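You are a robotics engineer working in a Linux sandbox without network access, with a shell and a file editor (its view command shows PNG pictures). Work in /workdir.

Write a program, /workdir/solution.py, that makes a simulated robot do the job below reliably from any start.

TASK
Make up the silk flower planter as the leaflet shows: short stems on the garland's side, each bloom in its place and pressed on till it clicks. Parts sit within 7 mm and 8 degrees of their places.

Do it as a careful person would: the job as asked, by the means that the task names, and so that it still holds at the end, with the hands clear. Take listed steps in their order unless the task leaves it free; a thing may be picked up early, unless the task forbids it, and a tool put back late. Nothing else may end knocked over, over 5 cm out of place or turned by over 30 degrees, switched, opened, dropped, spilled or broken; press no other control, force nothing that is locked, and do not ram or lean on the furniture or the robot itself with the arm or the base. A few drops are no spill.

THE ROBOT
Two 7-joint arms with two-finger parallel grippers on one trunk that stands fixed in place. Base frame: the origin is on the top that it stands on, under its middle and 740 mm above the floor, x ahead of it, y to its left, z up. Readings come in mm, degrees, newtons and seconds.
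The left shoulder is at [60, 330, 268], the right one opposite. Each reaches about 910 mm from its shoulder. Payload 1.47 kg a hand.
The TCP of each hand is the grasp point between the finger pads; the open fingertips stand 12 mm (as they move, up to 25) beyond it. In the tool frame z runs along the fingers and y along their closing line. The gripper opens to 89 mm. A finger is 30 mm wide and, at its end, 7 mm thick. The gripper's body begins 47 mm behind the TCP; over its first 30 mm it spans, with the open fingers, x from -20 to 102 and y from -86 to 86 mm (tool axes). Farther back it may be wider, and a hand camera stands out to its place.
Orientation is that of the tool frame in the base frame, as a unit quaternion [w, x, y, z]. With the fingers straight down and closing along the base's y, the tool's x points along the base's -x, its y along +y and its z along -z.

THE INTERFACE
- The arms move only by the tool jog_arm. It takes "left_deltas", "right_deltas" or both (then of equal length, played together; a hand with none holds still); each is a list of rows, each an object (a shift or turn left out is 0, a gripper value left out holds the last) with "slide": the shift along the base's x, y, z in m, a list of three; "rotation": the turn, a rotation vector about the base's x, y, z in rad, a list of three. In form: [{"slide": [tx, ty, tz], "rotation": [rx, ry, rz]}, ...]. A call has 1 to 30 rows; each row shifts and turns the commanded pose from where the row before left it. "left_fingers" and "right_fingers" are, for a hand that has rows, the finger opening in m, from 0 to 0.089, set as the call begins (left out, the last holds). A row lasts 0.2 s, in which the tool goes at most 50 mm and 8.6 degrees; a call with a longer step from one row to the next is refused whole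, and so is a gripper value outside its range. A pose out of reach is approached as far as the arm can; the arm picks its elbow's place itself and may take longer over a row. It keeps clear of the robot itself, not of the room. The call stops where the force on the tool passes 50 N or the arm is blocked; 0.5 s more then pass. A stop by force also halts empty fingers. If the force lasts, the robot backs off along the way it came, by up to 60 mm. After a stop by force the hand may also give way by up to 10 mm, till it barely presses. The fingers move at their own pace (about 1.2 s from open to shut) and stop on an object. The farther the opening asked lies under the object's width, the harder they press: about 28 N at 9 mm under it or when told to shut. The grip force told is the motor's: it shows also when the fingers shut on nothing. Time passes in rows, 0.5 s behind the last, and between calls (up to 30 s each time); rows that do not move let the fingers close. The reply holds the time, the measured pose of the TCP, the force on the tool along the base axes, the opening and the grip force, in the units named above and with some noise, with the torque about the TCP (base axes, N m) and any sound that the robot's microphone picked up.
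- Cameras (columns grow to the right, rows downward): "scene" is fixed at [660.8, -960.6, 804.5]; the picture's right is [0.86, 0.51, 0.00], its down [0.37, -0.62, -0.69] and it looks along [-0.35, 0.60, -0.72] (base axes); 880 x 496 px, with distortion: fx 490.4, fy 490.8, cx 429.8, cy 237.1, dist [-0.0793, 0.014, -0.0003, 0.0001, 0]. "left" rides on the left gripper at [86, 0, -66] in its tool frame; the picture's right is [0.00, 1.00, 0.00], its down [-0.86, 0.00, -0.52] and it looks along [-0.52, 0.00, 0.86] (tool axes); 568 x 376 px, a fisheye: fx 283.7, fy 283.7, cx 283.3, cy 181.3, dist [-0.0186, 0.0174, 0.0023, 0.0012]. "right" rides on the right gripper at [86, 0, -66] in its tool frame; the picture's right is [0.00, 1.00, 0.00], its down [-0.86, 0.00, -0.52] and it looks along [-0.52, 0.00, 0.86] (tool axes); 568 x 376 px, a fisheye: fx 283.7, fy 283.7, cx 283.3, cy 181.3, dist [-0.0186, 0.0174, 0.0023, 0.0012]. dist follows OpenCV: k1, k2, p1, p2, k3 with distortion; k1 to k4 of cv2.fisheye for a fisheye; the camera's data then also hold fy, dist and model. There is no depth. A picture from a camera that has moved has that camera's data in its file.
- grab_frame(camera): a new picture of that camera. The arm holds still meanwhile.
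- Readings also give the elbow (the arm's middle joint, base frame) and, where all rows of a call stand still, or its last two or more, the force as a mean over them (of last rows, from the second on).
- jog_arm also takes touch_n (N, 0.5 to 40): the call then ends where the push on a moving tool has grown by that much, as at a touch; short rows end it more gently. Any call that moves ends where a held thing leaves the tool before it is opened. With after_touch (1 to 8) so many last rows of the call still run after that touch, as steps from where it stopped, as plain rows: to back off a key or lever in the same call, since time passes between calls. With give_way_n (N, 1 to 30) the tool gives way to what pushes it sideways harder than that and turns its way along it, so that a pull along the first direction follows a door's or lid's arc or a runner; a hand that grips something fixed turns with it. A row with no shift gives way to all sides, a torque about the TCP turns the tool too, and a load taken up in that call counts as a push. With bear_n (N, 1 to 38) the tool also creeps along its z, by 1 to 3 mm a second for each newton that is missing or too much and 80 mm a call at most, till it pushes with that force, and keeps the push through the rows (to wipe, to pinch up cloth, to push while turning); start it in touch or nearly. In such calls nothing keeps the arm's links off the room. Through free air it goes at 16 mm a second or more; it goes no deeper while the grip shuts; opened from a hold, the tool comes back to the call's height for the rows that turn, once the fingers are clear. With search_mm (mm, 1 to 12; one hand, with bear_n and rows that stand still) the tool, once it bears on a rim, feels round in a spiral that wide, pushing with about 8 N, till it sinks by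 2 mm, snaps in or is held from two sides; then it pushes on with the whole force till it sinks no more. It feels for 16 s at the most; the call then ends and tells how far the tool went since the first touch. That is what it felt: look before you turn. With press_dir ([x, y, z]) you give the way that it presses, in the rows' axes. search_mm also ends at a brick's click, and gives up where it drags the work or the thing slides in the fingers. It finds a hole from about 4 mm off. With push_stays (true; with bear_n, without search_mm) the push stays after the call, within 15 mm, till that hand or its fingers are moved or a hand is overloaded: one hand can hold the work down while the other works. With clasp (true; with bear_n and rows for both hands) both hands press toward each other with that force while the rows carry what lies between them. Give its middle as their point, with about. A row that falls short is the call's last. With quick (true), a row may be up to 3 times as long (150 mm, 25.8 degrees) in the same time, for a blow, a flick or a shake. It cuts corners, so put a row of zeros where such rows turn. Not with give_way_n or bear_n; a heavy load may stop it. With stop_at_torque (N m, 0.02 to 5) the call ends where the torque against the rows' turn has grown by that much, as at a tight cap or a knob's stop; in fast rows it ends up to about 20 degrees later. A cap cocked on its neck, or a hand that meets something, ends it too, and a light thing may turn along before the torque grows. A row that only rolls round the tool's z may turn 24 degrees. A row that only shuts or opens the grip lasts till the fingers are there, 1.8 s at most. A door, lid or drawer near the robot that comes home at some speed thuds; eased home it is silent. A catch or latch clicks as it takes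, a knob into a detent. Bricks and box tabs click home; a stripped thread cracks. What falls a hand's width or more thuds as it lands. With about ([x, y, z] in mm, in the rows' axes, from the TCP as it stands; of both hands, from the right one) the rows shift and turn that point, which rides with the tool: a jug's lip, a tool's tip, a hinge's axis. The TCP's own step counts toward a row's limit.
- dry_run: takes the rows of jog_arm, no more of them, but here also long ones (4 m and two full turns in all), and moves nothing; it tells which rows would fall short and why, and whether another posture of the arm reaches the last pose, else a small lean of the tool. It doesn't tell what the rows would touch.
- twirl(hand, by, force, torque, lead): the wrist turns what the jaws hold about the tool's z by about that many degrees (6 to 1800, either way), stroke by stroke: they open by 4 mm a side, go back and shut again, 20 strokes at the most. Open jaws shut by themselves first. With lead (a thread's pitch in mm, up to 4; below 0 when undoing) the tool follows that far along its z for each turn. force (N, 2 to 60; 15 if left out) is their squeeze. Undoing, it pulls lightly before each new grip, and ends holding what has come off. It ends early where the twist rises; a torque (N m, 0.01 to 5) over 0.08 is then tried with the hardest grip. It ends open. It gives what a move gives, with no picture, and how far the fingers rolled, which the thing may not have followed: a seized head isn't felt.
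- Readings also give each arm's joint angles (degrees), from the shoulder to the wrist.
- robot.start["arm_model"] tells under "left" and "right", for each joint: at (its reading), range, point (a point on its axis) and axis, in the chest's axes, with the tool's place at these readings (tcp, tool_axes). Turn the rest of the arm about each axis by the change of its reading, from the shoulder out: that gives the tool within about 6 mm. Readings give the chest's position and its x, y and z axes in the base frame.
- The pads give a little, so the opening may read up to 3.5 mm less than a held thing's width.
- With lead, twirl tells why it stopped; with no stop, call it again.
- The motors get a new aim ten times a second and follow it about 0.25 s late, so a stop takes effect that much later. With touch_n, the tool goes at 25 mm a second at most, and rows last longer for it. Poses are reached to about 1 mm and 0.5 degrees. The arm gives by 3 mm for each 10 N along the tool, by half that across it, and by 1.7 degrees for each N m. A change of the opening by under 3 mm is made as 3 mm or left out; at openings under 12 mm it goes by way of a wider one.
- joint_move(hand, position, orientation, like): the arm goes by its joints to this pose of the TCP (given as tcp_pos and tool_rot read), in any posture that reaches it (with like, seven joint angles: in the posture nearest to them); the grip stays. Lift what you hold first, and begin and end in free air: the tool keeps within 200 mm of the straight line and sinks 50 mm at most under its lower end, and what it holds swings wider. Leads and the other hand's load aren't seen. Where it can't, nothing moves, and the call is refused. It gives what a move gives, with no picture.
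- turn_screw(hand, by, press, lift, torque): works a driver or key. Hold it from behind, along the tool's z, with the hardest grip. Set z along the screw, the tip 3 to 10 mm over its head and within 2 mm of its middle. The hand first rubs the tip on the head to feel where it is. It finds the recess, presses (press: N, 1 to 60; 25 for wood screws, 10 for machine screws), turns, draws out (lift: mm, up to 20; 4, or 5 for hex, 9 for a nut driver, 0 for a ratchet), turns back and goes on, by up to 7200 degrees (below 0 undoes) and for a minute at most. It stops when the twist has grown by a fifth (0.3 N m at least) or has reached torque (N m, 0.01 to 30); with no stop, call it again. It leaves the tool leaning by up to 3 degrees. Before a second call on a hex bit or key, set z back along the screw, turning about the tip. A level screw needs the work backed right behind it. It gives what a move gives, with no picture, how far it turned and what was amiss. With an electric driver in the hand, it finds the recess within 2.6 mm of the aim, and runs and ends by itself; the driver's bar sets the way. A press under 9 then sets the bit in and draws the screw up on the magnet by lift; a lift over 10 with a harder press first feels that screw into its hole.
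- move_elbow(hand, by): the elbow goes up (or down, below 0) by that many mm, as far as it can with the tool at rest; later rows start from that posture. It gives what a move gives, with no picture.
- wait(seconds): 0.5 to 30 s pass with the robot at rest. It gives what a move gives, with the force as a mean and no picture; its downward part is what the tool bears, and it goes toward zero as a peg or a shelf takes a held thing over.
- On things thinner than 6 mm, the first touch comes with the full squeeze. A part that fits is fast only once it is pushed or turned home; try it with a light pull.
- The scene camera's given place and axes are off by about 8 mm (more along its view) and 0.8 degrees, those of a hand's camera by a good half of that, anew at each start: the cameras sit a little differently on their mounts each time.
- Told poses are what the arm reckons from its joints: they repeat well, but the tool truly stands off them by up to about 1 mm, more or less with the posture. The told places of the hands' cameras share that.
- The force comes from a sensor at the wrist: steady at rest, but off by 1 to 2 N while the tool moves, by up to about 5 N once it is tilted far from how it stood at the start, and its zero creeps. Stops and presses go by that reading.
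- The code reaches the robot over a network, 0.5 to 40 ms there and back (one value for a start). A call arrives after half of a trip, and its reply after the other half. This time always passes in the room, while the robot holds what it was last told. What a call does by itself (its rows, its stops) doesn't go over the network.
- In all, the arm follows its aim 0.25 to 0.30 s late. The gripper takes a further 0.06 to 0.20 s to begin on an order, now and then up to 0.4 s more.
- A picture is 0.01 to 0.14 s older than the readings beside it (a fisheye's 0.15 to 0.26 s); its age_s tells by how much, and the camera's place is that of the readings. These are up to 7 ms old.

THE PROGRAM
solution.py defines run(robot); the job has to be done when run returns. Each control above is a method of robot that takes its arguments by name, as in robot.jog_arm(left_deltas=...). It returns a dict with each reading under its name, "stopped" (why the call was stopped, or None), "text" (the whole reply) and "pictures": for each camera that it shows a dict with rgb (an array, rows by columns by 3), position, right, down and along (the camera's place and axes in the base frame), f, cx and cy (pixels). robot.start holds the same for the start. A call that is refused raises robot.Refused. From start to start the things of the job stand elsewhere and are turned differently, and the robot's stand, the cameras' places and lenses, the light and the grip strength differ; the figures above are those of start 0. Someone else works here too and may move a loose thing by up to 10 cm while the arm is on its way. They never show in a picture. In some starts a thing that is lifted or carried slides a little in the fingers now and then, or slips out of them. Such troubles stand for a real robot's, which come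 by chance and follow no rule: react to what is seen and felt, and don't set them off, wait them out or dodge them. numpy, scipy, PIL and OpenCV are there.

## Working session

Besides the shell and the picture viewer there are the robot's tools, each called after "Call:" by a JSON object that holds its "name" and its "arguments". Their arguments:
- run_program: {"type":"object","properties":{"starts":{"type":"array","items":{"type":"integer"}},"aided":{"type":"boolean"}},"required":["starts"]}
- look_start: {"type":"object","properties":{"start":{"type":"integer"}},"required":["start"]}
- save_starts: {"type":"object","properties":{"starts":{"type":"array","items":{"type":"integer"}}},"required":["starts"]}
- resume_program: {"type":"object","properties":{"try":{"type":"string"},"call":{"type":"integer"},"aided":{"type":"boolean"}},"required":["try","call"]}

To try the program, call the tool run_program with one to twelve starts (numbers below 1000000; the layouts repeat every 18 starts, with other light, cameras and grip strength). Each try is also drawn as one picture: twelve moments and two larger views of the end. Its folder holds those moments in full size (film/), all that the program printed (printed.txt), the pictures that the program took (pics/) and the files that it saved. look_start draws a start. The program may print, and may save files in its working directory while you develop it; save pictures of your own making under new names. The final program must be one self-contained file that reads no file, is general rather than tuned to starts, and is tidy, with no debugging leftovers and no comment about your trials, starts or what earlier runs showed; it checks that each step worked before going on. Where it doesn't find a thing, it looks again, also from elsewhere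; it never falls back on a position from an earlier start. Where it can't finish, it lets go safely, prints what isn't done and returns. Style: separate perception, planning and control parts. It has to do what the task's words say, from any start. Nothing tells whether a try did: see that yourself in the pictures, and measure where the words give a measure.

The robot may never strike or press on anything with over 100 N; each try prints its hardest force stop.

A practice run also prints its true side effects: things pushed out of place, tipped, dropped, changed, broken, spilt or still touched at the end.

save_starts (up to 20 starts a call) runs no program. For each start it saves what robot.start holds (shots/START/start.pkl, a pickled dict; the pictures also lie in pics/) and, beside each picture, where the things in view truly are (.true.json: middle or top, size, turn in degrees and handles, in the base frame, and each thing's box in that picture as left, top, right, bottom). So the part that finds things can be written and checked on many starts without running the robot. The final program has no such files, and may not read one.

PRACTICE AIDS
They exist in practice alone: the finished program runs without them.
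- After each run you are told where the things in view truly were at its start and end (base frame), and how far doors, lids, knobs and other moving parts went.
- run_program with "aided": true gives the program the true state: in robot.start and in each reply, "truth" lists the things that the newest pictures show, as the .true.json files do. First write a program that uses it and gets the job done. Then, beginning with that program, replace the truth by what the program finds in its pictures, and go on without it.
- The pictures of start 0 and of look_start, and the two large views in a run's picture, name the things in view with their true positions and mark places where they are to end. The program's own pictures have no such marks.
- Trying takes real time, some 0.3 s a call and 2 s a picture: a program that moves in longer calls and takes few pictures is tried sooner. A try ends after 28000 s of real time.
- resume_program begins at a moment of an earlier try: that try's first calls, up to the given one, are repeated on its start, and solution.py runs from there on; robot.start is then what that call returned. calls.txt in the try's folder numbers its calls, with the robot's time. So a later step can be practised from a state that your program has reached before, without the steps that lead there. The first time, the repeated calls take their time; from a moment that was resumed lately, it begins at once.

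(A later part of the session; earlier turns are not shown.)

```bash
cd /workdir; cat src/a_head.py src/b_kit.py src/c_view.py
```

```text
"""Make up the silk flower planter with a two-armed robot.

Units are mm, degrees and newtons; places are in the base frame unless said otherwise.
The file has four parts: geometry, perception, planning and control.
"""
import copy
import itertools
import weakref
from collections import Counter
from dataclasses import dataclass, field, replace

import cv2
import numpy as np
from scipy import ndimage, optimize
from scipy.spatial.distance import cdist
from scipy.spatial.transform import Rotation

UP = np.array([0.0, 0.0, 1.0])
HANDS = ("left", "right")
RANDOM = np.random.default_rng(0)


class Trouble(Exception):
    """A step did not work out; the text says what was seen or felt."""


class NoWay(Trouble):
    """An arm can't get to where it should, though it has touched nothing."""


class Misfit(Trouble):
    """The load does not go to its place as it is held. Nothing hints that other things have moved."""


# ======================================================================================
# Geometry
# ======================================================================================

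def unit(v):
    v = np.asarray(v, float)
    return v / np.maximum(np.linalg.norm(v, axis=-1, keepdims=True), 1e-12)


def norm(v):
    return np.linalg.norm(v, axis=-1)


def grid(*axes):
    return np.stack(np.meshgrid(*axes, indexing="ij"), -1).astype(float)


def heading(degrees):
    """The level unit vector at this angle from the base's x."""
    a = np.radians(degrees)
    return np.stack([np.cos(a), np.sin(a), np.zeros_like(a)], -1)


def bearing(v):
    return np.degrees(np.arctan2(v[1], v[0]))


def level(v):
    return np.asarray(v, float) * [1.0, 1.0, 0.0]


def turn(axis, degrees):
    return Rotation.from_rotvec(unit(axis) * np.radians(degrees)).as_matrix()


def angle_between(a, b):
    return np.degrees(np.arccos(np.clip(np.sum(unit(a) * unit(b), -1), -1, 1)))


def turn_between(a, b):
    """The smallest turn that takes direction a to direction b."""
    return turn(np.cross(a, b), angle_between(a, b))


def axes_from(z, x):
    """Right-handed axes (as columns) with this z, and x as near to the given one as can be."""
    z = unit(z)
    x = unit(np.asarray(x, float) - z * np.dot(x, z))
    return np.column_stack([x, np.cross(z, x), z])


class Pose:
    """A rigid placement: origin p and axes R (as columns)."""

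    def __init__(self, p=(0, 0, 0), R=np.eye(3)):
        self.p, self.R = np.array(p, float), np.array(R, float)

    def __mul__(self, other):
        return Pose(self.p + self.R @ other.p, self.R @ other.R)

    def inverse(self):
        return Pose(-self.R.T @ self.p, self.R.T)

    def out(self, points):
        """From this frame to its parent."""
        return np.asarray(points, float) @ self.R.T + self.p

    def into(self, points):
        """From the parent to this frame."""
        return (np.asarray(points, float) - self.p) @ self.R

    def shifted(self, shift):
        return Pose(self.p + shift, self.R)

    def turned(self, R, about):
        return Pose(about + R @ (self.p - about), R @ self.R)

    def gap(self, other):
        """Distance and angle to another pose."""
        angle = Rotation.from_matrix(other.R @ self.R.T).magnitude()
        return norm(other.p - self.p), np.degrees(angle)

    def toward(self, other, share):
        spin = Rotation.from_matrix(other.R @ self.R.T).as_rotvec()
        return Pose(self.p + share * (other.p - self.p),
                    Rotation.from_rotvec(share * spin).as_matrix() @ self.R)

    def nudged(self, six):
        """Shifted (mm) and turned (degrees) by six small numbers in its own axes."""
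        return self * Pose(six[:3], Rotation.from_rotvec(np.radians(six[3:])).as_matrix())


def upright(p, yaw):
    return Pose(p, turn(UP, yaw))


# The kit. Boxes are length, width and height; their frame stands under their middle, x along them.
SIZES = {"planter": (270.0, 76.0, 52.0), "holder": (250.0, 56.0, 62.0), "block": (170.0, 104.0, 36.0),
         "board": (190.0, 125.0, 10.0)}
PLANTER_WALL = 8.0
PLANTER_FLOOR = 8.0
HOLES = np.array([(x, -16.0 * (-1) ** i, SIZES["holder"][2]) for i, x in enumerate(np.linspace(-105, 105, 6))])
HOLE_DEPTH = 45.0
LEAFLET = np.array([420.0, 297.0])
LEAFLET_LEAN = 27.0
STEM_LENGTH = {"long": 179.0, "short": 124.0}
STEM_FOOT = 48.0
PIN = 9.0
BLOOMS = ("red", "white", "yellow", "purple")
BLOOM_HEIGHT = 40.0
BLOOM_WIDTH = 44.0
BLOOM_WAIST = 27.0
UPRIGHT, ON_ITS_SIDE, UPSIDE_DOWN = 0, 52, 180
BLOOM_RESTS = {UPRIGHT: BLOOM_WAIST, ON_ITS_SIDE: 20.5, UPSIDE_DOWN: 13.0}  # the waist's height, by lean
SOCKET = [(0, 5.5), (9, 5.5)]
PETALS = [(9.5, 7), (12, 13), (18, 19), (25, 21.5), (33, 21), (39, 14)]

# What the leaflet shows, step by step: the part for each hole. The holder's -y is the garland's side.
STEPS = [{None: "holder"}, {1: "long", 3: "long", 5: "long"}, {0: "short", 2: "short", 4: "short"},
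         {1: "red", 3: "white", 5: "red"}, {0: "yellow", 2: "purple", 4: "yellow"}]

# Colour classes, one bit each. A pixel with none shows nothing that can be told.
TABLE, WHITE, WOOD, OLIVE, GREEN, RED, YELLOW, PURPLE = (1 << bit for bit in range(8))
PALE, BACKGROUND = WHITE | WOOD, TABLE | WHITE | WOOD
COLOURS = {"planter": PALE, "holder": OLIVE | GREEN, "block": PALE, "board": PALE, "leaflet": 255 ^ TABLE,
           "long": GREEN, "short": GREEN, "red": RED, "white": WHITE, "yellow": YELLOW, "purple": PURPLE}


class Box:
    def __init__(self, pose, low, high):
        low, high = np.array(low, float), np.array(high, float)
        self.pose, self.half = pose * Pose((low + high) / 2), (high - low) / 2
        reach = np.abs(self.pose.R) @ self.half
        self.bounds = self.pose.p - reach, self.pose.p + reach

    @classmethod
    def standing(cls, pose, size):
        return cls(pose, (-size[0] / 2, -size[1] / 2, 0), (size[0] / 2, size[1] / 2, size[2]))

    def corners(self):
        return self.pose.out(self.half * list(itertools.product((-1, 1), repeat=3)))

    def distance(self, points):
        over = np.abs(self.pose.into(points)) - self.half
        return norm(np.maximum(over, 0)) + np.minimum(over.max(-1), 0)

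    def crossed(self, eye, points):
        """Where the lines of sight to the points enter the box, as shares of their lengths; infinite if never."""
        start = self.pose.into(eye)
        run = self.pose.into(points) - start + 1e-9
        a, b = (-self.half - start) / run, (self.half - start) / run
        enter, leave = np.minimum(a, b).max(-1), np.maximum(a, b).min(-1)
        return np.where((enter < leave) & (leave > 0), enter, np.inf)


class Turned:
    """A solid of revolution, given by its radius along its axis."""

    def __init__(self, foot, axis, outline):
        self.foot, self.axis, self.outline = np.array(foot, float), unit(axis), np.array(outline, float)
        ends = self.foot + np.outer(self.outline[[0, -1], 0], self.axis)
        radius = self.outline[:, 1].max()
        self.bounds = ends.min(0) - radius, ends.max(0) + radius

    def corners(self):
        ring = heading(np.arange(0, 360, 15.0)) @ axes_from(self.axis, (0.36, 0.48, 0.8)).T
        return np.vstack([self.foot + along * self.axis + radius * ring for along, radius in self.outline])

    def distance(self, points):
        along = (points - self.foot) @ self.axis
        flat = np.stack([along, norm(points - self.foot - along[:, None] * self.axis)], -1)
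        rim = np.vstack([self.outline[0] * [1, 0], self.outline, self.outline[-1] * [1, 0]])
        start, run = rim[:-1], np.diff(rim, axis=0)
        offset = flat[:, None] - start
        share = np.clip((offset * run).sum(-1) / np.maximum((run * run).sum(-1), 1e-9), 0, 1)
        gap = norm(offset - share[..., None] * run).min(1)
        inside = flat[:, 1] < np.interp(along, *self.outline.T, left=-1, right=-1)
        return np.where(inside, -gap, gap)


class Foliage(Turned):
    """Where a stem's leaves may be. They fill little of it."""


class Balls:
    def __init__(self, spheres):
        self.centres, self.radii = spheres[:, :3], spheres[:, 3]
        self.bounds = (self.centres - self.radii[:, None]).min(0), (self.centres + self.radii[:, None]).max(0)

    def distance(self, points):
        return (cdist(points, self.centres) - self.radii).min(1)


FAR = 45.0


def clearance(solids, centres, radii):
    """The gap between each sphere and the nearest solid, FAR at the most."""
    points, reach = centres.reshape(-1, 3), np.broadcast_to(radii, centres.shape[:-1]).ravel()
    gaps = np.full(len(points), FAR)
    low, high = (points - (reach + FAR)[:, None]).T.copy(), (points + (reach + FAR)[:, None]).T.copy()
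    for solid in solids:
        near = np.flatnonzero((low[2] < solid.bounds[1][2]) & (high[2] > solid.bounds[0][2]))
        for k in (0, 1):
            near = near[(low[k, near] < solid.bounds[1][k]) & (high[k, near] > solid.bounds[0][k])]
        if len(near):
            gaps[near] = np.minimum(gaps[near], solid.distance(points[near]) - reach[near])
    return gaps.reshape(centres.shape[:-1])


def beads(*corners, spacing=0.7):
    """Spheres (x, y, z, radius) strung along a line of such spheres."""
    corners = np.array(corners, float)
    strung = [corners[:1]]
    for a, b in zip(corners, corners[1:]):
        count = int(np.ceil(norm(b[:3] - a[:3]) / (spacing * (a[3] + b[3]) / 2)))
        strung.append(np.linspace(a, b, count + 1)[1:])
    return np.vstack(strung)


def placed_spheres(spheres, pose):
    return np.column_stack([pose.out(spheres[:, :3]), spheres[:, 3]])


@dataclass(eq=False)
class Crate:
    """The planter, the holder (seated once it is in the planter), a wooden rack, or the leaflet
    (its frame is under its front edge, y to its back)."""
    kind: str
    pose: Pose
    seated: bool = False

    @property
    def middle(self):
        return self.box.pose.p

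    @property
    def lean(self):
        return angle_between(self.pose.R[:, 2], UP)

    @property
    def overturned(self):
        return self.lean > 50

    @property
    def box(self):
        if self.kind == "leaflet":
            return Box.standing(self.pose * Pose(R=turn((1, 0, 0), -LEAFLET_LEAN)), (LEAFLET[0], 2, LEAFLET[1]))
        return Box.standing(self.pose, SIZES[self.kind])

    def walls(self):
        """What can't be seen through."""
        if self.kind != "planter":
            return [self.box]
        x, y, z = np.array(SIZES["planter"]) * [0.5, 0.5, 1]
        return [Box(self.pose, low, high) for low, high in (
            ((-x, -y, 0), (x, PLANTER_WALL - y, z)), ((-x, y - PLANTER_WALL, 0), (x, y, z)),
            ((-x, -y, 0), (PLANTER_WALL - x, y, z)), ((x - PLANTER_WALL, -y, 0), (x, y, z)),
            ((-x, -y, 0), (x, y, PLANTER_FLOOR)))]

    def solids(self):
        """What can't be moved through: that takes in the board's pegs and the leaflet's stand."""
        if self.kind == "board":
            return [self.box] + [Turned(self.pose.out((x, y, 0)), UP, [(0, 6), (17, 6), (17.1, 2), (25, 2)])
                                 for x in (-62, 0, 62) for y in (-32, 32)]
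        if self.kind == "leaflet":
            return [Box(self.box.pose, -self.box.half - 4, self.box.half + [4, 150, 4])]
        return self.walls()

    def pieces(self):
        """Convex pieces to look for, each with its colours and how exactly it is known."""
        if self.seated:
            x, y, z = np.array(SIZES["holder"]) * [0.5, 0.5, 1]
            return [(Box(self.pose, (-x, -y, SIZES["planter"][2] - PLANTER_FLOOR), (x, y, z)), OLIVE, 0.8)]
        return [(self.box, COLOURS[self.kind], 0.4)]

    def probes(self):
        """Points that show its colour from all sides."""
        return self.box.pose.out(0.85 * self.box.half * grid((-1, -0.5, 0, 0.5, 1), (-1, 0, 1), (0, 1)).reshape(-1, 3))

    def spheres(self):
        length, width, height = SIZES[self.kind]
        end, side = length / 2 - 12, width / 2 - 12
        rows = [beads((-end, y, z, 16), (end, y, z, 16), spacing=1.4) for y in (-side, side) for z in (13, height - 13)]
        return placed_spheres(np.vstack(rows), self.pose)

    def placed(self, pose):
        return replace(self, pose=pose * self.pose)

    def rolled(self, degrees):
        """Turned about its long axis."""
        return self.placed(Pose().turned(turn(self.pose.R[:, 0], degrees), self.middle))

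    def frames(self):
        """Its frame, and the others in which it looks the same."""
        return [self.pose * upright((0, 0, 0), yaw) for yaw in (0, 180)]

    def motion_to(self, other):
        return min(other.frames(), key=lambda frame: frame.gap(self.pose)[1]) * self.pose.inverse()


@dataclass(eq=False)
class Part:
    """A stem or a bloom: where its lower end is and which way it points from there."""
    kind: str
    foot: np.ndarray
    axis: np.ndarray

    @property
    def is_stem(self):
        return self.kind in STEM_LENGTH

    @property
    def length(self):
        return STEM_LENGTH.get(self.kind, BLOOM_HEIGHT)

    @property
    def tip(self):
        return self.at(self.length)

    @property
    def middle(self):
        return self.at(self.length / 2 if self.is_stem else BLOOM_WAIST)

    @property
    def lean(self):
        return angle_between(self.axis, UP)

    @property
    def overturned(self):
        return not self.is_stem and self.lean > 110

    def at(self, along):
        return self.foot + np.multiply.outer(along, self.axis)

    def _turned(self, outline):
        return Turned(self.foot, self.axis, outline)

    def leaves(self):
        return Foliage(self.foot, self.axis, [(self.length - 70, 3), (self.length - 42, 22), (self.length - 39, 22)])

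    def solids(self):
        if not self.is_stem:
            return [self._turned(SOCKET + PETALS)]
        end = self.length
        return [self._turned([(0, 4), (STEM_FOOT, 4), (STEM_FOOT + 1, 3), (end - 15, 3), (end - 12, 5), (end - PIN, 5),
                              (end - PIN + 0.1, 2), (end, 2)]), self.leaves()]

    def pieces(self):
        """Convex pieces to look for, each with its colours and how exactly it is known."""
        if not self.is_stem:
            return [(self._turned(PETALS), COLOURS[self.kind], 1.2), (self._turned(SOCKET), GREEN | OLIVE, 0.4)]
        end = self.length
        outlines = [[(0, 1.5), (2, 3), (5, 4), (STEM_FOOT, 4)], [(STEM_FOOT, 3), (end - 68, 3)],
                    [(end - 45, 3), (end - 14, 3)], [(end - 14, 3), (end - 11, 5), (end - PIN, 5)],
                    [(end - PIN, 2), (end - 2, 2), (end, 0.8)]]
        return [(self._turned(outline), GREEN, 0.25) for outline in outlines]

    def probes(self):
        """Points that show its colour from all sides."""
        if self.is_stem:
            return self.at(np.linspace(8, self.length - 12, 14))
        return self.middle + 7 * grid(*[(-1, 1)] * 3).reshape(-1, 3)

    def spheres(self):
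        if self.is_stem:
            return np.vstack([beads((*self.at(4.0), 4), (*self.at(self.length - 4), 4), spacing=2),
                              [(*self.at(self.length - 48), 20)]])
        return np.array([(*self.at(5.5), 5.5), (*self.at(BLOOM_WAIST), 22)])

    def placed(self, pose):
        return Part(self.kind, pose.out(self.foot), pose.R @ self.axis)

    def frames(self):
        """Frames at its foot, with z along it, all round. The first has a level x."""
        first = Pose(self.foot, axes_from(self.axis, np.cross(UP, self.axis) + [0, 1e-6, 0]))
        return [first * upright((0, 0, 0), roll) for roll in np.arange(0, 360, 7.5)]

    def motion_to(self, other):
        return Pose(other.foot, turn_between(self.axis, other.axis)) * Pose(-self.foot)


# ======================================================================================
# Perception
# ======================================================================================

class Camera:
    """What is learnt about a camera: its place on the tool, how it sits off that, and how the table looks to it."""
    DOUBT = np.array([4, 4, 8, 0.5, 0.5, 0.5])

    def __init__(self):
        self.mount = None
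        self.correction = np.zeros(6)
        self.table_tints = []
        self.views = weakref.WeakSet()

    @property
    def plausible(self):
        return np.all(np.abs(self.correction) < 3.5 * self.DOUBT)

    def correct(self, correction):
        self.correction = correction
        for view in self.views:
            view.renew()


def tints(rgb):
    """Lightness, blueness and greenness on a logarithmic scale."""
    r, g, b = np.moveaxis(np.log(rgb + 6), -1, 0)
    return np.stack([g, b - r, g - (r + b) / 2], -1)


def table_tint(tint):
    """The tint of the table: the commonest one among the bluest pixels."""
    lit = tint[tint[:, 0] > np.percentile(tint[:, 0], 90) - 1.0]
    usual = np.median(lit[lit[:, 1] > np.percentile(lit[:, 1], 92) - 0.1], 0)
    for _ in range(3):
        usual = np.median(lit[np.abs(lit[:, 1] - usual[1]) < 0.09], 0)
    return usual


def colour_classes(tint, near_robot):
    """The class of each pixel, from its tint less the table's."""
    light, blue, green = np.moveaxis(tint, -1, 0)
    rules = [((green > 0.15) & (green > -0.85 * blue), GREEN), ((green > 0.15) & (green > -0.42 * blue), OLIVE),
             ((green < -0.18) & (blue < green), RED), (green < -0.18, PURPLE),
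             ((blue < -0.75) & (green > 0.33 + 0.17 * np.maximum(blue, -1.3)), YELLOW),
             (light < np.where(near_robot, -1.1, -1.8), 0),
             (blue < -0.57 + 0.35 * np.clip(light, -0.3, 0.35), WOOD), (blue < -0.15, WHITE)]
    return np.select(*zip(*rules), TABLE).astype(np.uint8)


def with_stems(classes, ground_classes, contrast):
    """Stems blur into their ground: thin lines count as green if they are olive, or darker and greener than it."""
    broad = cv2.morphologyEx((classes == OLIVE).astype(np.uint8), cv2.MORPH_OPEN, np.ones((7, 7)))
    olive = (classes == OLIVE) & (cv2.dilate(broad, np.ones((3, 3))) == 0)
    dark = (contrast[..., 0] < -0.25) & (contrast[..., 2] > 0.06) & (ground_classes & BACKGROUND > 0)
    return np.where(olive | dark & (classes & (BACKGROUND | YELLOW) > 0), GREEN, classes).astype(np.uint8)


class View:
    """One picture with its camera and the spheres that stand for the robot and its load, which are blanked out.

    A hand's picture also has the pose of its tool and the spheres of its gripper."""

    def __init__(self, picture, camera, robot_spheres, tool=None, gripper=None):
        self.rgb = np.asarray(picture["rgb"], np.float32)
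        self.size = np.array(self.rgb.shape[1::-1])
        self.focal = np.array([picture["f"], picture.get("fy", picture["f"])])
        self.centre = np.array([picture["cx"], picture["cy"]])
        self.lens = np.array([*picture.get("dist", ()), 0, 0, 0, 0, 0], float)
        self.fisheye = picture.get("model") == "fisheye"
        axes = np.column_stack([picture["right"], picture["down"], picture["along"]])
        self.told = Pose(picture["position"], Rotation.from_matrix(axes).as_matrix())
        if tool is not None:
            camera.mount = tool.into(self.told.p) if camera.mount is None else camera.mount
            self.told = Pose(tool.out(camera.mount), self.told.R)
        self.camera, self.robot_spheres, self.tool, self.gripper = camera, robot_spheres, tool, gripper
        smooth = cv2.GaussianBlur(self.rgb, (0, 0), 0.7)
        self.tint, self.ground_tint = tints(smooth), tints(cv2.morphologyEx(smooth, cv2.MORPH_CLOSE, np.ones((9, 9))))
        camera.views.add(self)
        self.renew()

    def renew(self):
        """Take in what is now known about the camera."""
        self.pose = self.told.nudged(self.camera.correction)
        self.hidden = self.covered(self.robot_spheres) | (self.rgb.max(-1) < 3)
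        if len(self.camera.table_tints) < 7:
            self.camera.table_tints.append(table_tint(self.tint[~self.hidden][::9]))
        usual = np.percentile(self.camera.table_tints, 60, axis=0)
        near_robot = cv2.dilate(self.hidden.astype(np.uint8), np.ones((41, 41))) > 0
        classes = [colour_classes(tint - usual.astype(np.float32), near_robot)
                   for tint in (self.tint, self.ground_tint)]
        self.classes = with_stems(*classes, self.tint - self.ground_tint) * ~self.hidden

    def bare(self):
        """The same picture for what is at the fingers, where nothing but the gripper can be in the way."""
        view = copy.copy(self)
        view.robot_spheres = self.gripper
        view.renew()
        return view

    def _bent(self, angle):
        """The distance from the picture's middle, in focal lengths, of rays at this angle to the camera's axis."""
        k = self.lens
        if self.fisheye:
            return angle * np.polyval([k[3], k[2], k[1], k[0], 1], np.minimum(angle, 1.4) ** 2)
        slope = np.tan(np.minimum(angle, 1.3))
        return slope * np.polyval([k[4], k[1], k[0], 1], np.minimum(slope, 1.5) ** 2)

    def pixels(self, points, pose=None):
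        local = (pose or self.pose).into(points)
        aside = np.maximum(np.hypot(local[..., 0], local[..., 1]), 1e-9)
        scale = self._bent(np.arctan2(aside, local[..., 2])) / aside
        return local[..., :2] * scale[..., None] * self.focal + self.centre

    def on_level(self, pixels, height, pose=None):
        """Where the rays of these pixels meet a level plane."""
        pose = pose or self.pose
        flat = (np.asarray(pixels, float) - self.centre) / self.focal
        angles = np.linspace(0, 1.3, 400)
        angle = np.interp(norm(flat), self._bent(angles), angles)[..., None]
        rays = np.concatenate([unit(flat) * np.sin(angle), np.cos(angle)], -1) @ pose.R.T
        return pose.p + rays * ((height - pose.p[2]) / np.minimum(rays[..., 2], -1e-3))[..., None]

    def read(self, image, pixels):
        """The nearest values of an image as large as the picture; 0 outside."""
        x, y = np.rint(pixels[..., 0]).astype(int), np.rint(pixels[..., 1]).astype(int)
        inside = (x >= 0) & (y >= 0) & (x < self.size[0]) & (y < self.size[1])
        return image[y * inside, x * inside] * inside

    def colours(self, pixels):
        """Colours between the pixels, for a table of places."""
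        return cv2.remap(self.rgb, pixels.astype(np.float32), None, cv2.INTER_LINEAR)

    def covered(self, spheres):
        """The pixels that these spheres hide."""
        offsets, radii = spheres[:, :3] - self.pose.p, spheres[:, 3]
        distances = norm(offsets)
        ahead = (distances > radii + 12) & (offsets @ self.pose.R[:, 2] > 0.1 * distances)
        offsets, radii = offsets[ahead], radii[ahead] / np.sqrt(1 - (radii / distances)[ahead] ** 2)
        across = unit(np.cross(offsets, self.pose.R[:, 0]))
        sides = np.stack([across, np.cross(unit(offsets), across)], 1) * radii[:, None, None]
        rims = self.pixels(self.pose.p + offsets[:, None] + heading(np.arange(0, 360, 30.0))[:, :2] @ sides)
        mask = np.zeros(self.rgb.shape[:2], np.uint8)
        for rim in np.rint(np.clip(rims, -3000, 3000)).astype(np.int32):
            cv2.fillConvexPoly(mask, rim, 1)
        return mask > 0

    def behind(self, points, walls):
        """Which points lie behind one of the boxes."""
        reach = 1 - 1.5 / norm(points - self.pose.p)
        return np.any([wall.crossed(self.pose.p, points) < reach for wall in walls] + [reach > 1], 0)


@dataclass
class Table:
    """The frame has its x along the wall and its y toward it. The top spans low to high; the wall is at high y."""
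    frame: Pose
    low: np.ndarray
    high: np.ndarray

    def holds(self, points, margin=0.0):
        local = self.frame.into(points)[..., :2]
        return np.all((local > self.low + margin) & (local < self.high - margin), -1)

    def wall(self, doubt=45.0):
        return Box(self.frame, (-2000, self.high[1] - doubt, -300), (2000, 2000, 1500))

    def points(self, step, heights=(0.0,)):
        return self.frame.out(grid(*(np.arange(low, high, step) for low, high in zip(self.low, self.high)), heights))


def find_table(view):
    """The table's top, from the straight edges of its colour. The wall stands at the nearer edge ahead."""
    blue = cv2.morphologyEx((view.classes == TABLE).astype(np.uint8), cv2.MORPH_OPEN, np.ones((7, 7)))
    patches = [c[:, 0] for c in cv2.findContours(blue, cv2.RETR_EXTERNAL, cv2.CHAIN_APPROX_NONE)[0]
               if cv2.contourArea(c) > 1500]
    if not patches:
        raise Trouble("the table is not in the picture")
    pixels = np.vstack(patches)
    points = view.on_level(pixels, 0.0)
    true_edge = np.all((pixels > 3) & (pixels < view.size - 4), 1)
    yaws = np.arange(0, 360, 0.5)
    reach = points @ heading(yaws).T
    extent = np.percentile(reach, 98, axis=0)
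    support = (np.abs(reach[true_edge] - extent) < 10).sum(0)
    sides = np.argmax(support.reshape(4, -1).sum(0)) + np.arange(4) * len(yaws) // 4
    wall = min((k for k in sides if heading(yaws[k])[0] > 0.3), key=lambda k: extent[k])
    frame = upright((0, 0, 0), yaws[wall] - 90)
    low, high = np.percentile(frame.into(points)[:, :2], [1, 99], axis=0)
    return Table(frame, low, np.array([high[0], extent[wall]]))
```

```bash
cd /workdir; cat src/d_fit.py src/e_find.py
```

```text
RANGE = 640.0


def shown(views, points, walls=(), grow=0):
    """The colour classes that each view shows at the points, and within so many pixels of them."""
    table = np.zeros((len(views), *points.shape[:-1]), np.uint8)
    for row, view in zip(table, views):
        classes = view.classes
        for axis in (0, 1):
            classes = np.bitwise_or.reduce([np.roll(classes, by, axis) for by in range(-grow, grow + 1)])
        row[...] = view.read(classes * (view.classes > 0), view.pixels(points)) * (norm(points - view.pose.p) < RANGE)
        if walls:
            row[row > 0] *= ~view.behind(points[row > 0], walls)
    return table


def votes(classes, colours, against=BACKGROUND):
    """For each point, how many views show one of the colours there and how many show that it isn't."""
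    return (classes & colours > 0).sum(0), ((classes & colours == 0) & (classes & against > 0)).sum(0)


def silhouette(eye, pieces, spacing):
    """Points along the joint outline of convex pieces (each given by its corners) as seen from the eye,
    the ways that lead out of it there, and the number of each point's piece."""
    middle = np.vstack(pieces).mean(0)
    frame = Pose(eye, axes_from(middle - eye, (0.48, 0.6, 0.64)))
    if min(frame.into(corners)[:, 2].min() for corners in pieces) < 10:
        return np.zeros((0, 3)), np.zeros((0, 3)), np.zeros(0, int)

    def flattened(points):
        local = frame.into(points)
        return local[:, :2] / local[:, 2:] * norm(middle - eye)

    rows, rims = [], []
    for number, corners in enumerate(pieces):
        flat = flattened(corners)
        ring = cv2.convexHull(flat.astype(np.float32), returnPoints=False)[:, 0]
        ring = np.append(ring, ring[0])
        travelled = np.concatenate([[0], np.cumsum(norm(np.diff(flat[ring], axis=0)) + 1e-6)])
        at = np.interp(np.arange(spacing / 2, travelled[-1], spacing), travelled, np.arange(len(ring)))
        a, b = corners[ring[at.astype(int)]], corners[ring[at.astype(int) + 1]]
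        rows.append(np.column_stack([a + (at % 1)[:, None] * (b - a), b - a, np.full(len(at), number)]))
        rims.append(flat[ring])
    rows = np.vstack(rows)
    points, numbers = rows[:, :3], rows[:, 6].astype(int)
    normals = unit(np.cross(rows[:, 3:6], points - eye))
    beside, outer = flattened(points + 1.5 * normals), np.ones(len(points), bool)
    for rim in rims:
        run, offset = np.diff(rim, axis=0), beside[:, None] - rim[:-1]
        outer &= np.any(run[:, 0] * offset[..., 1] < run[:, 1] * offset[..., 0], 1)
    return points[outer], normals[outer], numbers[outer]


def edges(view, points, normals, colours, reach):
    """How far out along the normals the colours end (nan where they don't), and the size of a pixel there."""
    pixel = norm(points - view.pose.p) / view.focal[0]
    half = int(min(2 * reach / pixel.min(), 60)) + 7
    offsets = np.arange(-half, half + 1) * pixel[:, None] / 2
    pixels = view.pixels(points[:, None] + offsets[..., None] * normals[:, None])
    classes = view.read(view.classes, pixels)
    inside = classes & colours[:, None] > 0
    outside = (classes > 0) & ~inside
    k = np.arange(3, 2 * half - 4)
    ends = inside[:, k] & inside[:, k - 2] & ~inside[:, k + 1] & outside[:, k + 2] & outside[:, k + 4]
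    at = k[np.argmin(np.where(ends, np.abs(k - half), np.inf), 1)]
    rows = np.arange(len(points))[:, None]
    profile = view.colours(pixels[rows, at[:, None] + np.arange(-3, 5)])
    contrast = profile[:, :1] - profile[:, -1:]
    share = ((profile - profile[:, -1:]) * contrast).sum(-1) / ((contrast ** 2).sum(-1) + 1e-6)
    found = offsets[rows[:, 0], at] + (np.clip(share, 0, 1).sum(1) - 3.5) * pixel / 2
    return np.where(ends.any(1), found, np.nan), pixel


def outline_offsets(thing, views, walls, reach):
    """Rows of point, normal, offset of the edge found there, and its uncertainty, over all outlines in view."""
    solids, colours, exactness = zip(*thing.pieces())
    pieces, colours, exactness = [solid.corners() for solid in solids], np.array(colours), np.array(exactness)
    probes = np.vstack([corners[::max(len(corners) // 8, 1)] for corners in pieces] + [thing.middle])
    rows = [np.zeros((0, 8))]
    for view in views:
        if norm(thing.middle - view.pose.p) > RANGE or not view.read(view.classes, view.pixels(probes)).any():
            continue
        spacing = 8.0 if isinstance(thing, Crate) else min(norm(thing.middle - view.pose.p) / 75, 2.5)
        points, normals, numbers = silhouette(view.pose.p, pieces, spacing)
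        clear = ~view.behind(points, walls)
        for out in (-1.5, 2.5):
            clear &= view.read(view.classes, view.pixels(points + out * normals)) > 0
        if clear.any():
            points, normals, numbers = points[clear], normals[clear], numbers[clear]
            offsets, pixel = edges(view, points, normals, colours[numbers], reach)
            rows.append(np.column_stack([points, normals, offsets, np.hypot(exactness[numbers], 0.5 * pixel)]))
    return np.vstack(rows)


ON_TABLE = (20, 20, 1e-3, 1e-3, 1e-3, 10)
ANYHOW = (10, 10, 10, 15, 15, 15)


def effects(rows, pose):
    """How far the outline's points move out for each mm and degree that it is moved along and about the pose's axes."""
    points, normals = rows[:, :3], rows[:, 3:6]
    return np.column_stack([normals @ pose.R, np.radians(np.cross(points - pose.p, normals) @ pose.R)])


def robust_step(J, offsets, sigma, reach, doubt, moved):
    """The step that explains most of the offsets, for unknowns that have already been moved within their doubt."""
    prior, step = np.diag(1.0 / np.square(doubt)), np.zeros(len(doubt))
    for tolerance in (reach / 2, reach / 3, reach / 5, reach / 8):
        weights = 0.2 / sigma ** 2 / (1 + ((offsets - J @ step) / np.maximum(1.5 * sigma, tolerance)) ** 2)
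        step = np.linalg.solve(J.T * weights @ J + prior, J.T @ (weights * offsets) - prior @ moved)
    return step


def fit(thing, views, walls=(), doubt=ANYHOW, pivot=None, reaches=(8, 5, 3, 2)):
    """The thing moved till its outlines meet the edges in the pictures, and the share of them that then do.

    Its place is in doubt by so many mm and degrees along and about the pivot's axes. Blur may make it look
    thicker or thinner all round, which is fitted along with them."""
    pivot = pivot or Pose(thing.middle)
    moved, share = np.zeros(7), 0.0
    for reach in reaches:
        now = pivot.nudged(moved[:6])
        rows = outline_offsets(thing.placed(now * pivot.inverse()), views, walls, reach)
        found = rows[np.isfinite(rows[:, 6])]
        if len(found) < 12:
            return thing, 0.0
        J = np.column_stack([effects(found, now), np.ones(len(found))])
        offsets, sigma = found[:, 6] - moved[6], found[:, 7]
        step = robust_step(J, offsets, sigma, reach, [*doubt, 0.3], moved)
        moved += step
        left = offsets - J @ step + moved[6] - np.clip(moved[6], -0.5, 0.5)
        share = (np.abs(left) < 2.5 * sigma).sum() / (len(rows) + 10)
    return thing.placed(pivot.nudged(moved[:6]) * pivot.inverse()), share


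def fit_camera(views, things):
    """Correct the views' camera by the outlines of things whose places are known. Returns how many points tell."""
    camera, found = views[0].camera, []
    doubt = np.concatenate([camera.DOUBT] + [(0.8, 0.8, 0.8, 0.5, 0.5, 0.5)] * len(things))
    for reach in (12, 7, 4, 2.5):
        blocks, found = [], []
        for (number, thing), view in itertools.product(enumerate(things, 1), views):
            walls = [wall for crate in things if isinstance(crate, Crate) and crate is not thing
                     for wall in crate.walls()]
            rows = outline_offsets(thing, [view], walls, reach)
            found.append(rows[np.isfinite(rows[:, 6])])
            blocks.append(np.zeros((len(found[-1]), len(doubt))))
            blocks[-1][:, :6] = -effects(found[-1], view.pose)
            blocks[-1][:, 6 * number:6 * number + 6] = effects(found[-1], Pose(thing.middle))
        found, moved = np.vstack(found), np.pad(camera.correction, (0, len(doubt) - 6))
        step = robust_step(np.vstack(blocks), found[:, 6], found[:, 7], reach, doubt, moved)
        camera.correct(camera.correction + step[:6])
    return len(found)


def rectangle_matches(evidence, step, inside, outside, yaws):
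    """The best places (score, cell, yaw) for a rectangle on evidence of 1 with its rim on evidence of -1."""
    radius = int(np.abs(outside).max() * 1.25 / step) + 2
    offsets = grid(*[np.arange(-radius, radius + 1) * step] * 2, [0])[:, :, 0]
    scores = []
    for yaw in yaws:
        x, y, _ = np.moveaxis(offsets @ turn(UP, yaw), -1, 0)
        within, rim = ((x > x0) & (x < x1) & (y > y0) & (y < y1) for x0, x1, y0, y1 in (inside, outside))
        kernel = within / within.sum() - (rim & ~within) / (rim & ~within).sum()
        scores.append(cv2.filter2D(evidence, -1, kernel / 2, borderType=cv2.BORDER_CONSTANT))
    best = np.max(scores, 0)
    peaks = np.argwhere((best == ndimage.maximum_filter(best, 17)) & (best > 0.4))
    matches = [(best[i, j], (i, j), yaws[np.argmax([score[i, j] for score in scores])]) for i, j in peaks]
    return sorted(matches, reverse=True)[:3]


def find_crate(kind, views, table, walls=(), floor=0.0, least=0.95):
    """A crate, by its outline in the views laid together at the height of its top; None if it isn't seen."""
    if kind == "leaflet":
        height, x, yaws = 0.0, LEAFLET[0] / 2, range(-90, 90, 3)
        inside, outside = (-x, x, 0, 60), (-x - 25, x + 25, -25, 60)
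    else:
        height, x, y, yaws = floor + SIZES[kind][2], SIZES[kind][0] / 2, SIZES[kind][1] / 2, range(0, 180, 3)
        inside, outside = (-x, x, -y, y), (-x - 14, x + 14, -y - 14, y + 14)
    cells = table.points(5.0, [height])[:, :, 0]
    yes, no = votes(shown(views, cells, walls), {"planter": WHITE, "holder": OLIVE}.get(kind, COLOURS[kind]),
                    TABLE if kind == "planter" else BACKGROUND)
    found = []
    for score, cell, yaw in rectangle_matches((yes - 3 * no) / np.maximum(yes + 3 * no, 1), 5.0, inside, outside, yaws):
        crate = Crate(kind, Pose(level(cells[cell]) + floor * UP, table.frame.R @ turn(UP, yaw)), floor > 0)
        crate, share = fit(crate, views, walls, ON_TABLE, reaches=(12, 6, 3))
        found.append((score + share, crate))
    worth, crate = max(found, key=lambda pair: pair[0], default=(0, None))
    return crate if worth > least else None


def find_holes(view, holder, reach):
    """The holder's empty holes that show in the view: their numbers and pixels."""
    numbers, pixels = [], []
    offsets = grid(*[np.arange(-reach - 9, reach + 9.1, 0.5)] * 2, [0])[:, :, 0] @ holder.pose.R.T
    for number, hole in enumerate(holder.pose.out(HOLES)):
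        sight = view.pose.p - hole
        if norm(sight) > 520 or angle_between(sight, holder.pose.R[:, 2]) > 66:
            continue
        patch = view.pixels(hole + offsets)
        light, classes = view.colours(patch)[..., 1], view.read(view.classes, patch)
        if (classes == OLIVE).mean() < 0.3:
            continue
        top = ndimage.grey_closing(ndimage.gaussian_filter(light, 1.5), 35) + 1
        blobs, count = ndimage.label(light < 0.55 * top)
        spots = []
        for label in range(1, count + 1):
            blob = blobs == label
            if not 30 < blob.sum() / 4 < 95:
                continue
            reach_out = ndimage.distance_transform_edt(~blob) / 2
            rim = (reach_out > 2.5) & (reach_out < 4)
            darkness = np.clip(0.85 - light / top, 0, 0.55) * (reach_out < 2)
            centre = np.tensordot(darkness, offsets, 2) / darkness.sum()
            is_round = norm(offsets[blob] - centre).max() < 6.5
            if is_round and (classes[rim] == OLIVE).mean() > 0.75 and norm(centre) < reach:
                spots.append(centre)
        if spots:
            numbers.append(number)
            pixels.append(view.pixels(hole + min(spots, key=norm)))
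    return numbers, np.array(pixels)


def fit_holes(holder, views, cameras=(), reach=6.0, doubt=ON_TABLE):
    """The holder placed by its holes, and how many were seen. The cameras named are corrected along with it."""
    sightings = [(view, *find_holes(view, holder, reach)) for view in views]
    sightings = [sighting for sighting in sightings if sighting[1]]
    count = sum(len(numbers) for _, numbers, _ in sightings)
    if not count:
        return holder, count
    top = Pose(SIZES["holder"][2] * UP)
    scale = np.concatenate([doubt] + [camera.DOUBT for camera in cameras])

    def pose_for(six):
        return (holder.pose * top).nudged(six) * top.inverse()

    def misses(x):
        corrections = dict(zip(cameras, (x * scale)[6:].reshape(-1, 6)))
        rows = [x]
        for view, numbers, pixels in sightings:
            eye = view.told.nudged(corrections.get(view.camera, view.camera.correction))
            holes = pose_for((x * scale)[:6]).out(HOLES[numbers])
            sigma = 0.15 + 0.25 * view.focal[0] / norm(holes - eye.p)
            rows.append(((view.pixels(holes, eye) - pixels) / sigma[:, None]).ravel())
        return np.concatenate(rows)

    start = np.concatenate([np.zeros(6)] + [camera.correction for camera in cameras]) / scale
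    found = optimize.least_squares(misses, start, loss="soft_l1", f_scale=2.0).x * scale
    for camera, correction in zip(cameras, found[6:].reshape(-1, 6)):
        camera.correct(correction)
    return replace(holder, pose=pose_for(found[:6])), count


def fit_rim(planter, views):
    """The planter placed by the bright top of its walls."""
    x, y, z = np.array(SIZES["planter"]) * [0.5, 0.5, 1] - [PLANTER_WALL / 2, PLANTER_WALL / 2, 0]
    marks = [(side * np.array([a, b, 0]) + z * UP, side * np.array(out)) for side in (-1, 1) for a, b, out in
             [(a, y, (0, 1, 0)) for a in np.linspace(8 - x, x - 8, 40)]
             + [(x, b, (1, 0, 0)) for b in np.linspace(8 - y, y - 8, 16)]]
    points, normals = np.array(marks, float).transpose(1, 0, 2)
    step, half = 0.25, int(PLANTER_WALL / 2 / 0.25)
    offsets = np.arange(-16, 16.1, step)
    response = np.zeros((len(points), len(offsets)))
    for view in views:
        pixels = view.pixels(planter.pose.out(points[:, None] + offsets[:, None] * normals[:, None]))
        slope = ndimage.gaussian_filter1d(np.log(view.colours(pixels)[..., 0] + 6), 3, order=1)
        slope *= ndimage.minimum_filter1d(view.read(view.classes, pixels), 13) > 0
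        response += np.roll(np.maximum(slope, 0), half, 1) + np.roll(np.maximum(-slope, 0), -half, 1)
    effect = np.column_stack([normals[:, :2], np.radians(np.cross(points, normals)[:, 2])])
    best = np.zeros(3)
    for spread in (1.0, 0.15):
        moves = best + spread * grid(*[np.linspace(-reach, reach, 17) for reach in (5, 5, 2)]).reshape(-1, 3)
        cells = np.rint((moves @ effect.T - offsets[0]) / step).astype(int)
        best = moves[np.argmax(response[np.arange(len(points)), cells].sum(1) - 1e-3 * norm(moves) ** 2)]
< truncated lines 275-298 >
...E if isinstance(thing, Crate) else BACKGROUND
    yes, no = votes(shown(views, thing.probes(), walls, grow=2), COLOURS[thing.kind], against)
    return (yes.sum() - no.sum()) / (yes.sum() + no.sum() + 6)


class Hull:
    """The space over the table that no view shows to be empty, colour by colour, apart from what is known."""
    COARSE, FINE = 9.0, 3.0

    def __init__(self, views, table, crates, known):
        self.views, self.table = views, table
        self.walls = [wall for crate in crates for wall in crate.walls()]
        self.pale = [crate.box for crate in crates if crate.kind in ("planter", "leaflet")]
        self.solids = [solid for crate in crates for solid in crate.solids()] + known
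        cells = table.points(self.COARSE, np.arange(self.COARSE / 2, 200, self.COARSE)).reshape(-1, 3)
        self.cells = cells[table.holds(cells, 10)]
        self.classes = shown(views, self.cells, grow=4)

    def _kept(self, points, colours, grow):
        classes = shown(self.views, points, self.walls, grow)
        if colours == WHITE:
            for row, view in zip(classes, self.views):
                eye = view.pose.p
                ground = eye + (points - eye) * (eye[2] / np.maximum(eye[2] - points[:, 2:], 1))
                pale = [np.isfinite(box.crossed(eye, points)) for box in self.pale] + [~self.table.holds(ground, 25)]
                row[np.any(pale, 0) & (row & WHITE > 0)] = 0
        yes, no = votes(classes, colours)
        return points[(yes >= 2) & (yes >= 4 * no + 1)]

    def points(self, colours):
        yes, no = votes(self.classes, colours, TABLE)
        cells = self.cells[(yes >= 2) & (yes > 2 * no)]
        cells = self._kept(cells[clearance(self.solids, cells, 0.0) > -2], colours, 4)
        within = self.FINE * grid(*[(-1, 0, 1)] * 3).reshape(-1, 3) @ self.table.frame.R.T
        points = (cells[:, None] + within).reshape(-1, 3)
        return self._kept(points[clearance(self.solids, points, 0.0) > 2.5], colours, 0)


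def longest_line(points):
    """A point on, and the way of, the longest unbroken straight row of the points, and that row's points."""
    a = points[RANDOM.integers(len(points), size=4000)]
    b = points[RANDOM.integers(len(points), size=4000)]
    pairs = np.flatnonzero((norm(a - b) > 30) & (norm(a - b) < 170))[:700]
    best = (0, None)
    for start, way in zip(a[pairs], unit(b - a)[pairs]):
        along = (points - start) @ way
        close = (norm(points - start - along[:, None] * way) < 3.5) & (np.abs(along) < 190)
        filled = np.bincount(((along[close] + 190) / 5).astype(int), minlength=77)
        gains = np.cumsum(np.where(filled > 0, 1 + 0.03 * np.minimum(filled, 6), -0.8))
        end = np.argmax(gains - np.minimum.accumulate(gains))
        begin = np.argmin(gains[:end + 1])
        if gains[end] - gains[begin] > best[0]:
            best = gains[end] - gains[begin], close & (along + 190 > 5 * begin + 5) & (along + 190 < 5 * end + 5)
    return points[best[1]] if best[0] > 11 else None


def stems_on_line(middle, line, views, walls, kinds):
    """The stems along a line whose length and leaves suit the pictures best, each with its worth."""
    options = []
    for way in (line, -line):
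        spots = middle + np.arange(-230.0, 230.0)[:, None] * way
        yes, no = votes(shown(views, spots, walls, grow=1), GREEN)
        green = np.cumsum(np.where(spots[:, 2] < -3, -3, (yes - 2 * no) / np.maximum(yes + 2 * no, 2)))
        ring = 9 * heading(np.arange(0, 360, 30.0)) @ axes_from(way, (0.36, 0.48, 0.8)).T
        yes, no = votes(shown(views, spots[:, None] + ring, walls), GREEN)
        leafy = np.cumsum(np.minimum((yes > no).mean(1), 0.4))
        for kind in kinds:
            length = STEM_LENGTH[kind]
            feet = np.arange(int(232 - length), 229)
            ends = feet + int(length)
            floating = np.minimum(spots[feet, 2], spots[ends, 2]) > 42
            worth = (green[ends] - green[feet]) / 124 + (leafy[ends - 42] - leafy[ends - 60]) / 40 - 0.2 * floating
            peaks = np.flatnonzero(worth == ndimage.maximum_filter1d(worth, 13))
            options += [(worth[k], Part(kind, spots[feet[k]], way)) for k in peaks]
    options.sort(key=lambda option: -option[0])
    return [option for option in options[:5] if option[0] > options[0][0] - 0.3]


def best_stem(middle, line, views, walls, kinds=tuple(STEM_LENGTH)):
    """The stem that fits best along a line, the share of its outline that is seen, and its worth.

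    A fit that leaves the line gives a better line, along which the ends are sought again."""
    for _ in range(3):
        options = [(*fit(stem, views, walls, reaches=(6, 4, 2)), worth)
                   for worth, stem in stems_on_line(middle, line, views, walls, kinds)]
        stem, share, worth = max(options, key=lambda option: 1.5 * option[1] + option[2])
        if share < 0.15 or norm(np.cross([stem.foot - middle, stem.tip - middle], line)).max() < 2:
            break
        middle, line = stem.middle, stem.axis
    return stem.placed(Pose(max(2.8 - stem.foot[2], 0) * UP)), share, worth


def stem_at(place, views, walls):
    """The stem in a hole, where it may also stand too high or upside down, and the share of its outline in view."""
    rivals = [place, Part(place.kind, place.tip, -UP)] + [place.placed(Pose(rise * UP)) for rise in (12, 22, 32)]
    return max((fit(stem, views, walls, (2, 2, 2, 1.2, 1.2, 1e-3), Pose(place.at(HOLE_DEPTH)), reaches=(6, 4, 2))
                for stem in rivals), key=lambda found: found[1])


def surest_first(found):
    return [part for _, part in sorted(found, key=lambda pair: -pair[0])]


def find_stems(hull):
    """The stems, the surest first."""
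    points, found = hull.points(GREEN), []
    for _ in range(18):
        row = longest_line(points) if len(points) > 20 else None
        if row is None:
            break
        line = np.linalg.svd(row - row.mean(0), full_matrices=False)[2][0]
        stem, share, worth = best_stem(row.mean(0), line, hull.views, hull.walls)
        taken = clearance([solid for _, seen in found for solid in seen.solids()], stem.probes(), 0.0)
        if share > 0.3 and share + worth > 1.0 and (taken < 3).mean() < 0.45:
            found.append((share, stem))
            points = points[clearance(stem.solids(), points, 0.0) > 4]
        points = points[cdist(points, row).min(1) > (2 if share > 0.3 else 6)]
    return surest_first(found)


SHIFT_ONLY = (10, 10, 15, 1e-3, 1e-3, 1e-3)
SLIDE_ONLY = (10, 10, 0.3, 1e-3, 1e-3, 1e-3)


def lumps(points, step):
    """Places where the points lie thick with few round about, the most marked first."""
    cells = ((points - points.min(0)) / step).astype(int)
    counts = np.zeros(cells.max(0) + 1)
    np.add.at(counts, tuple(cells.T), 1)
    inner, outer = (ndimage.uniform_filter(counts, size, mode="constant") for size in (3, 9))
    worth = inner - 1.3 * outer
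    peaks = np.argwhere((worth == ndimage.maximum_filter(worth, 3)) & (worth > 4))
    return points.min(0) + (peaks[np.argsort(-worth[tuple(peaks.T)])] + 0.5) * step


def find_blooms(hull, kind):
    """The blooms of one colour, the surest first. Much else is white, so a white one must show more of its outline."""
    points, found, tried = hull.points(COLOURS[kind]), [], []
    least = 0.45 if kind == "white" else 0.25
    for middle in lumps(points, hull.COARSE) if len(points) else []:
        if len(tried) == 5 or any(norm(middle - place) < 28 for place in tried):
            continue
        for _ in range(3):
            middle = points[norm(points - middle) < 24].mean(0)
        tried.append(middle)
        bloom, share = fit(Part(kind, middle - BLOOM_WAIST * UP, UP), hull.views, hull.walls, SHIFT_ONLY)
        filled = (norm(points - bloom.middle) < 24).sum() > 350
        if share > least and filled and all(norm(bloom.middle - seen.middle) > 30 for _, seen in found):
            found.append((share, bloom))
    return surest_first(found)


def socket_evidence(middle, axes, views, walls):
    """For each axis that a bloom with this middle may have, how well the views show its socket there."""
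    sockets = middle - axes * (BLOOM_WAIST - 4.5)
    probes = sockets[:, None] + 2.5 * grid(*[(-1, 1)] * 3).reshape(-1, 3)
    evidence = np.zeros(len(axes))
    for view, classes in zip(views, shown(views, probes, walls)):
        sight = unit(probes - view.pose.p)
        beyond = np.maximum(((probes - middle) * sight).sum(-1, keepdims=True), 0)
        bare = norm(probes - beyond * sight - middle) > BLOOM_WIDTH / 2 - 3
        evidence += (np.where(classes & (GREEN | OLIVE) > 0, 1.0, -0.7 * (classes > 0)) * bare).mean(1)
    return evidence


def study_bloom(bloom, views, walls, ground):
    """The bloom with its lean, which its socket and its height give away, and the share of its outline that is seen.

    It most likely rests on the ground, but may also lie on something else."""
    def merit(middle, axes):
        height, leans = min(middle[2] - ground, BLOOM_WAIST), angle_between(axes, UP)
        likely = sum(np.exp(-((leans - lean) / 18) ** 2 - ((height - waist) / 6) ** 2)
                     for lean, waist in BLOOM_RESTS.items())
        raised = np.clip((middle[2] - ground - BLOOM_WAIST) / 4, 0, 1)
        return socket_evidence(middle, axes, views, walls) / len(views) + 0.25 * likely * (1 - 0.5 * raised)

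    middle = fit(bloom, views, walls, SHIFT_ONLY, reaches=(16, 12, 8, 5, 3))[0].middle
    standing, lying = (level(middle) + (ground + BLOOM_RESTS[lean]) * UP for lean in (UPRIGHT, ON_ITS_SIDE))
    standing, _ = fit(Part(bloom.kind, standing - BLOOM_WAIST * UP, UP), views, walls, SLIDE_ONLY, reaches=(12, 8))
    starts = [(standing.middle, UP, SLIDE_ONLY), (middle, UP, SHIFT_ONLY), (middle, -UP, SHIFT_ONLY)]
    for at, leans, doubt in ((middle, range(12, 170, 12), (5, 5, 5, 8, 8, 8)),
                             (lying, [ON_ITS_SIDE], (5, 5, 0.5, 1, 1, 12))):
        slanted = np.array([turn(heading(yaw), lean) @ UP for lean in leans for yaw in range(0, 360, 12)])
        starts.append((at, slanted[np.argmax(merit(at, slanted))], doubt))
    fits = [fit(Part(bloom.kind, at - BLOOM_WAIST * axis, axis), views, walls, doubt, reaches=(5, 3, 2))
            for at, axis, doubt in starts]
    fits = fits[:3] + [(seen, share) for seen, share in fits[3:] if 9 < seen.lean < 165]
    return max(fits, key=lambda found: found[1] + 0.4 * merit(found[0].middle, found[0].axis[None])[0])


def study_holder(holder, views, walls=()):
    """The holder on whichever side it lies, which its outline and its holes tell; and the share of that outline."""
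    options = []
    for roll in (0, 90, 180, 270):
        seen, share = fit(holder.rolled(roll), views, walls, reaches=(6, 4, 2))
        sights = [view.pose.p - seen.middle for view in views]
        facing = sum(norm(sight) < 500 and angle_between(sight, seen.pose.R[:, 2]) < 56 for sight in sights)
        placed, count = fit_holes(seen, views, doubt=(2, 2, 2, 1, 1, 1))
        options.append((share + 0.3 * (count - 1.5 * facing) / (4 * facing + 2) + 0.03 * (roll == 0), placed, share))
    return max(options, key=lambda option: option[0])[1:]


def tumbled_holder(views, table):
    """The holder however it lies, sought along the space that shows its colour; None if it isn't seen."""
    points = kept = Hull(views, table, [], []).points(OLIVE)
    for radius in (150, 80, 55, 45):
        if len(kept) < 4000:
            return None
        middle = np.median(kept, 0)
        line = np.linalg.svd(kept - middle, full_matrices=False)[2][0]
        kept = points[(norm(np.cross(points - middle, line)) < radius) & (norm(points - middle) < 170)]
    centred = Pose(kept.mean(0), axes_from(UP - line * line[2], line))
    rough = Crate("holder", centred * Pose(-SIZES["holder"][2] / 2 * UP))
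    fits = [fit(rough.rolled(roll), views, reaches=(18, 11, 6, 3)) for roll in range(0, 180, 20)]
    holder, share = study_holder(max(fits, key=lambda found: found[1])[0], views)
    return holder if share > 0.25 else None


def find_holder(views, table, floor):
    """The holder, which is expected to stand on a floor of this height. Its holes tell whether it does."""
    holder, count = find_crate("holder", views, table, floor=floor, least=0.6), 0
    if holder:
        holder, count = fit_holes(holder, views, reach=14, doubt=(10, 10, 10, 2, 2, 5))
    if count < 8 or holder.lean > 3 or abs(holder.pose.p[2] - floor) > 4:
        holder = tumbled_holder(views, table) or holder
    if holder is None:
        return None
    for height in (0.0, PLANTER_FLOOR):
        pose = upright(level(holder.pose.p) + height * UP, bearing(holder.pose.R[:, 0]))
        standing = Crate("holder", pose, seated=height > 0)
        if abs(holder.pose.p[2] - height) < 4 and holder.lean < 3:
            if not standing.seated or presence(planter_round(standing), views, [standing.box]) > 0:
                return fit_holes(standing, views)[0]
    return replace(holder, seated=False)


def pushed_along(holder, view):
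    """Whether the holder's holes show farther along it than where they should."""
    counts = [len(find_holes(view, holder.placed(Pose(slide * holder.pose.R[:, 0])), 15)[0]) for slide in (0, -28, 28)]
    return max(counts) >= counts[0] + 2


def planter_round(holder):
    return Crate("planter", upright(level(holder.pose.p), bearing(holder.pose.R[:, 0])))


# How a part may have slid along itself (mm) or turned between the pads (degrees); the first is none.
SLIPS = [(0, 0)] + [(0, twist) for twist in (-8, 8, -16, 16, -24, 24)] + [(slide, 0) for slide in (-6, 6, -12, 12)]
BLOOM_SLIPS = SLIPS + [(0, twist) for twist in (-34, 34, -45, 45, -57, 57)]


def study_load(load, view):
    """The load as the hand's own picture shows it, in the tool frame; None if it isn't there."""
    believed = load.placed(view.tool)
    if load.kind == "holder":
        seen, count = fit_holes(believed, [view.bare()], reach=15, doubt=(8, 0.5, 3, 0.2, 4, 0.2))
        if seen.pose.gap(believed.pose)[1] < 2.2:
            seen, count = fit_holes(believed, [view.bare()], reach=15, doubt=(8, 0.5, 3, 0.2, 0.2, 0.2))
        return seen.placed(view.tool.inverse()) if count >= 2 else None
    along = (np.array([0, 0, fingertip(7) - 8]) - load.foot) @ load.axis
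    pivot, bare = view.tool * Pose(load.at(along), axes_from(load.axis, (0, 1, 0))), [view.bare()]
    doubt = (0.5, 1.0, 3.0, 3.0, 1.5, 1e-3) if load.is_stem else (1.0, 1.5, 1.5, 3.0, 5.0, 1e-3)
    starts = [pivot.nudged([0, 0, slide, twist, 0, 0]) for slide, twist in (SLIPS if load.is_stem else BLOOM_SLIPS)]
    fits = [fit(believed.placed(start * pivot.inverse()), bare, (), doubt, start, reaches=(10, 6, 3, 2))
            for start in starts]
    seen, share = max(fits, key=lambda found: found[1])
    if share < max(fits[0][1] + 0.14, 0.66):
        seen, share = fits[0]
    return seen.placed(view.tool.inverse()) if share > 0.13 else None
```

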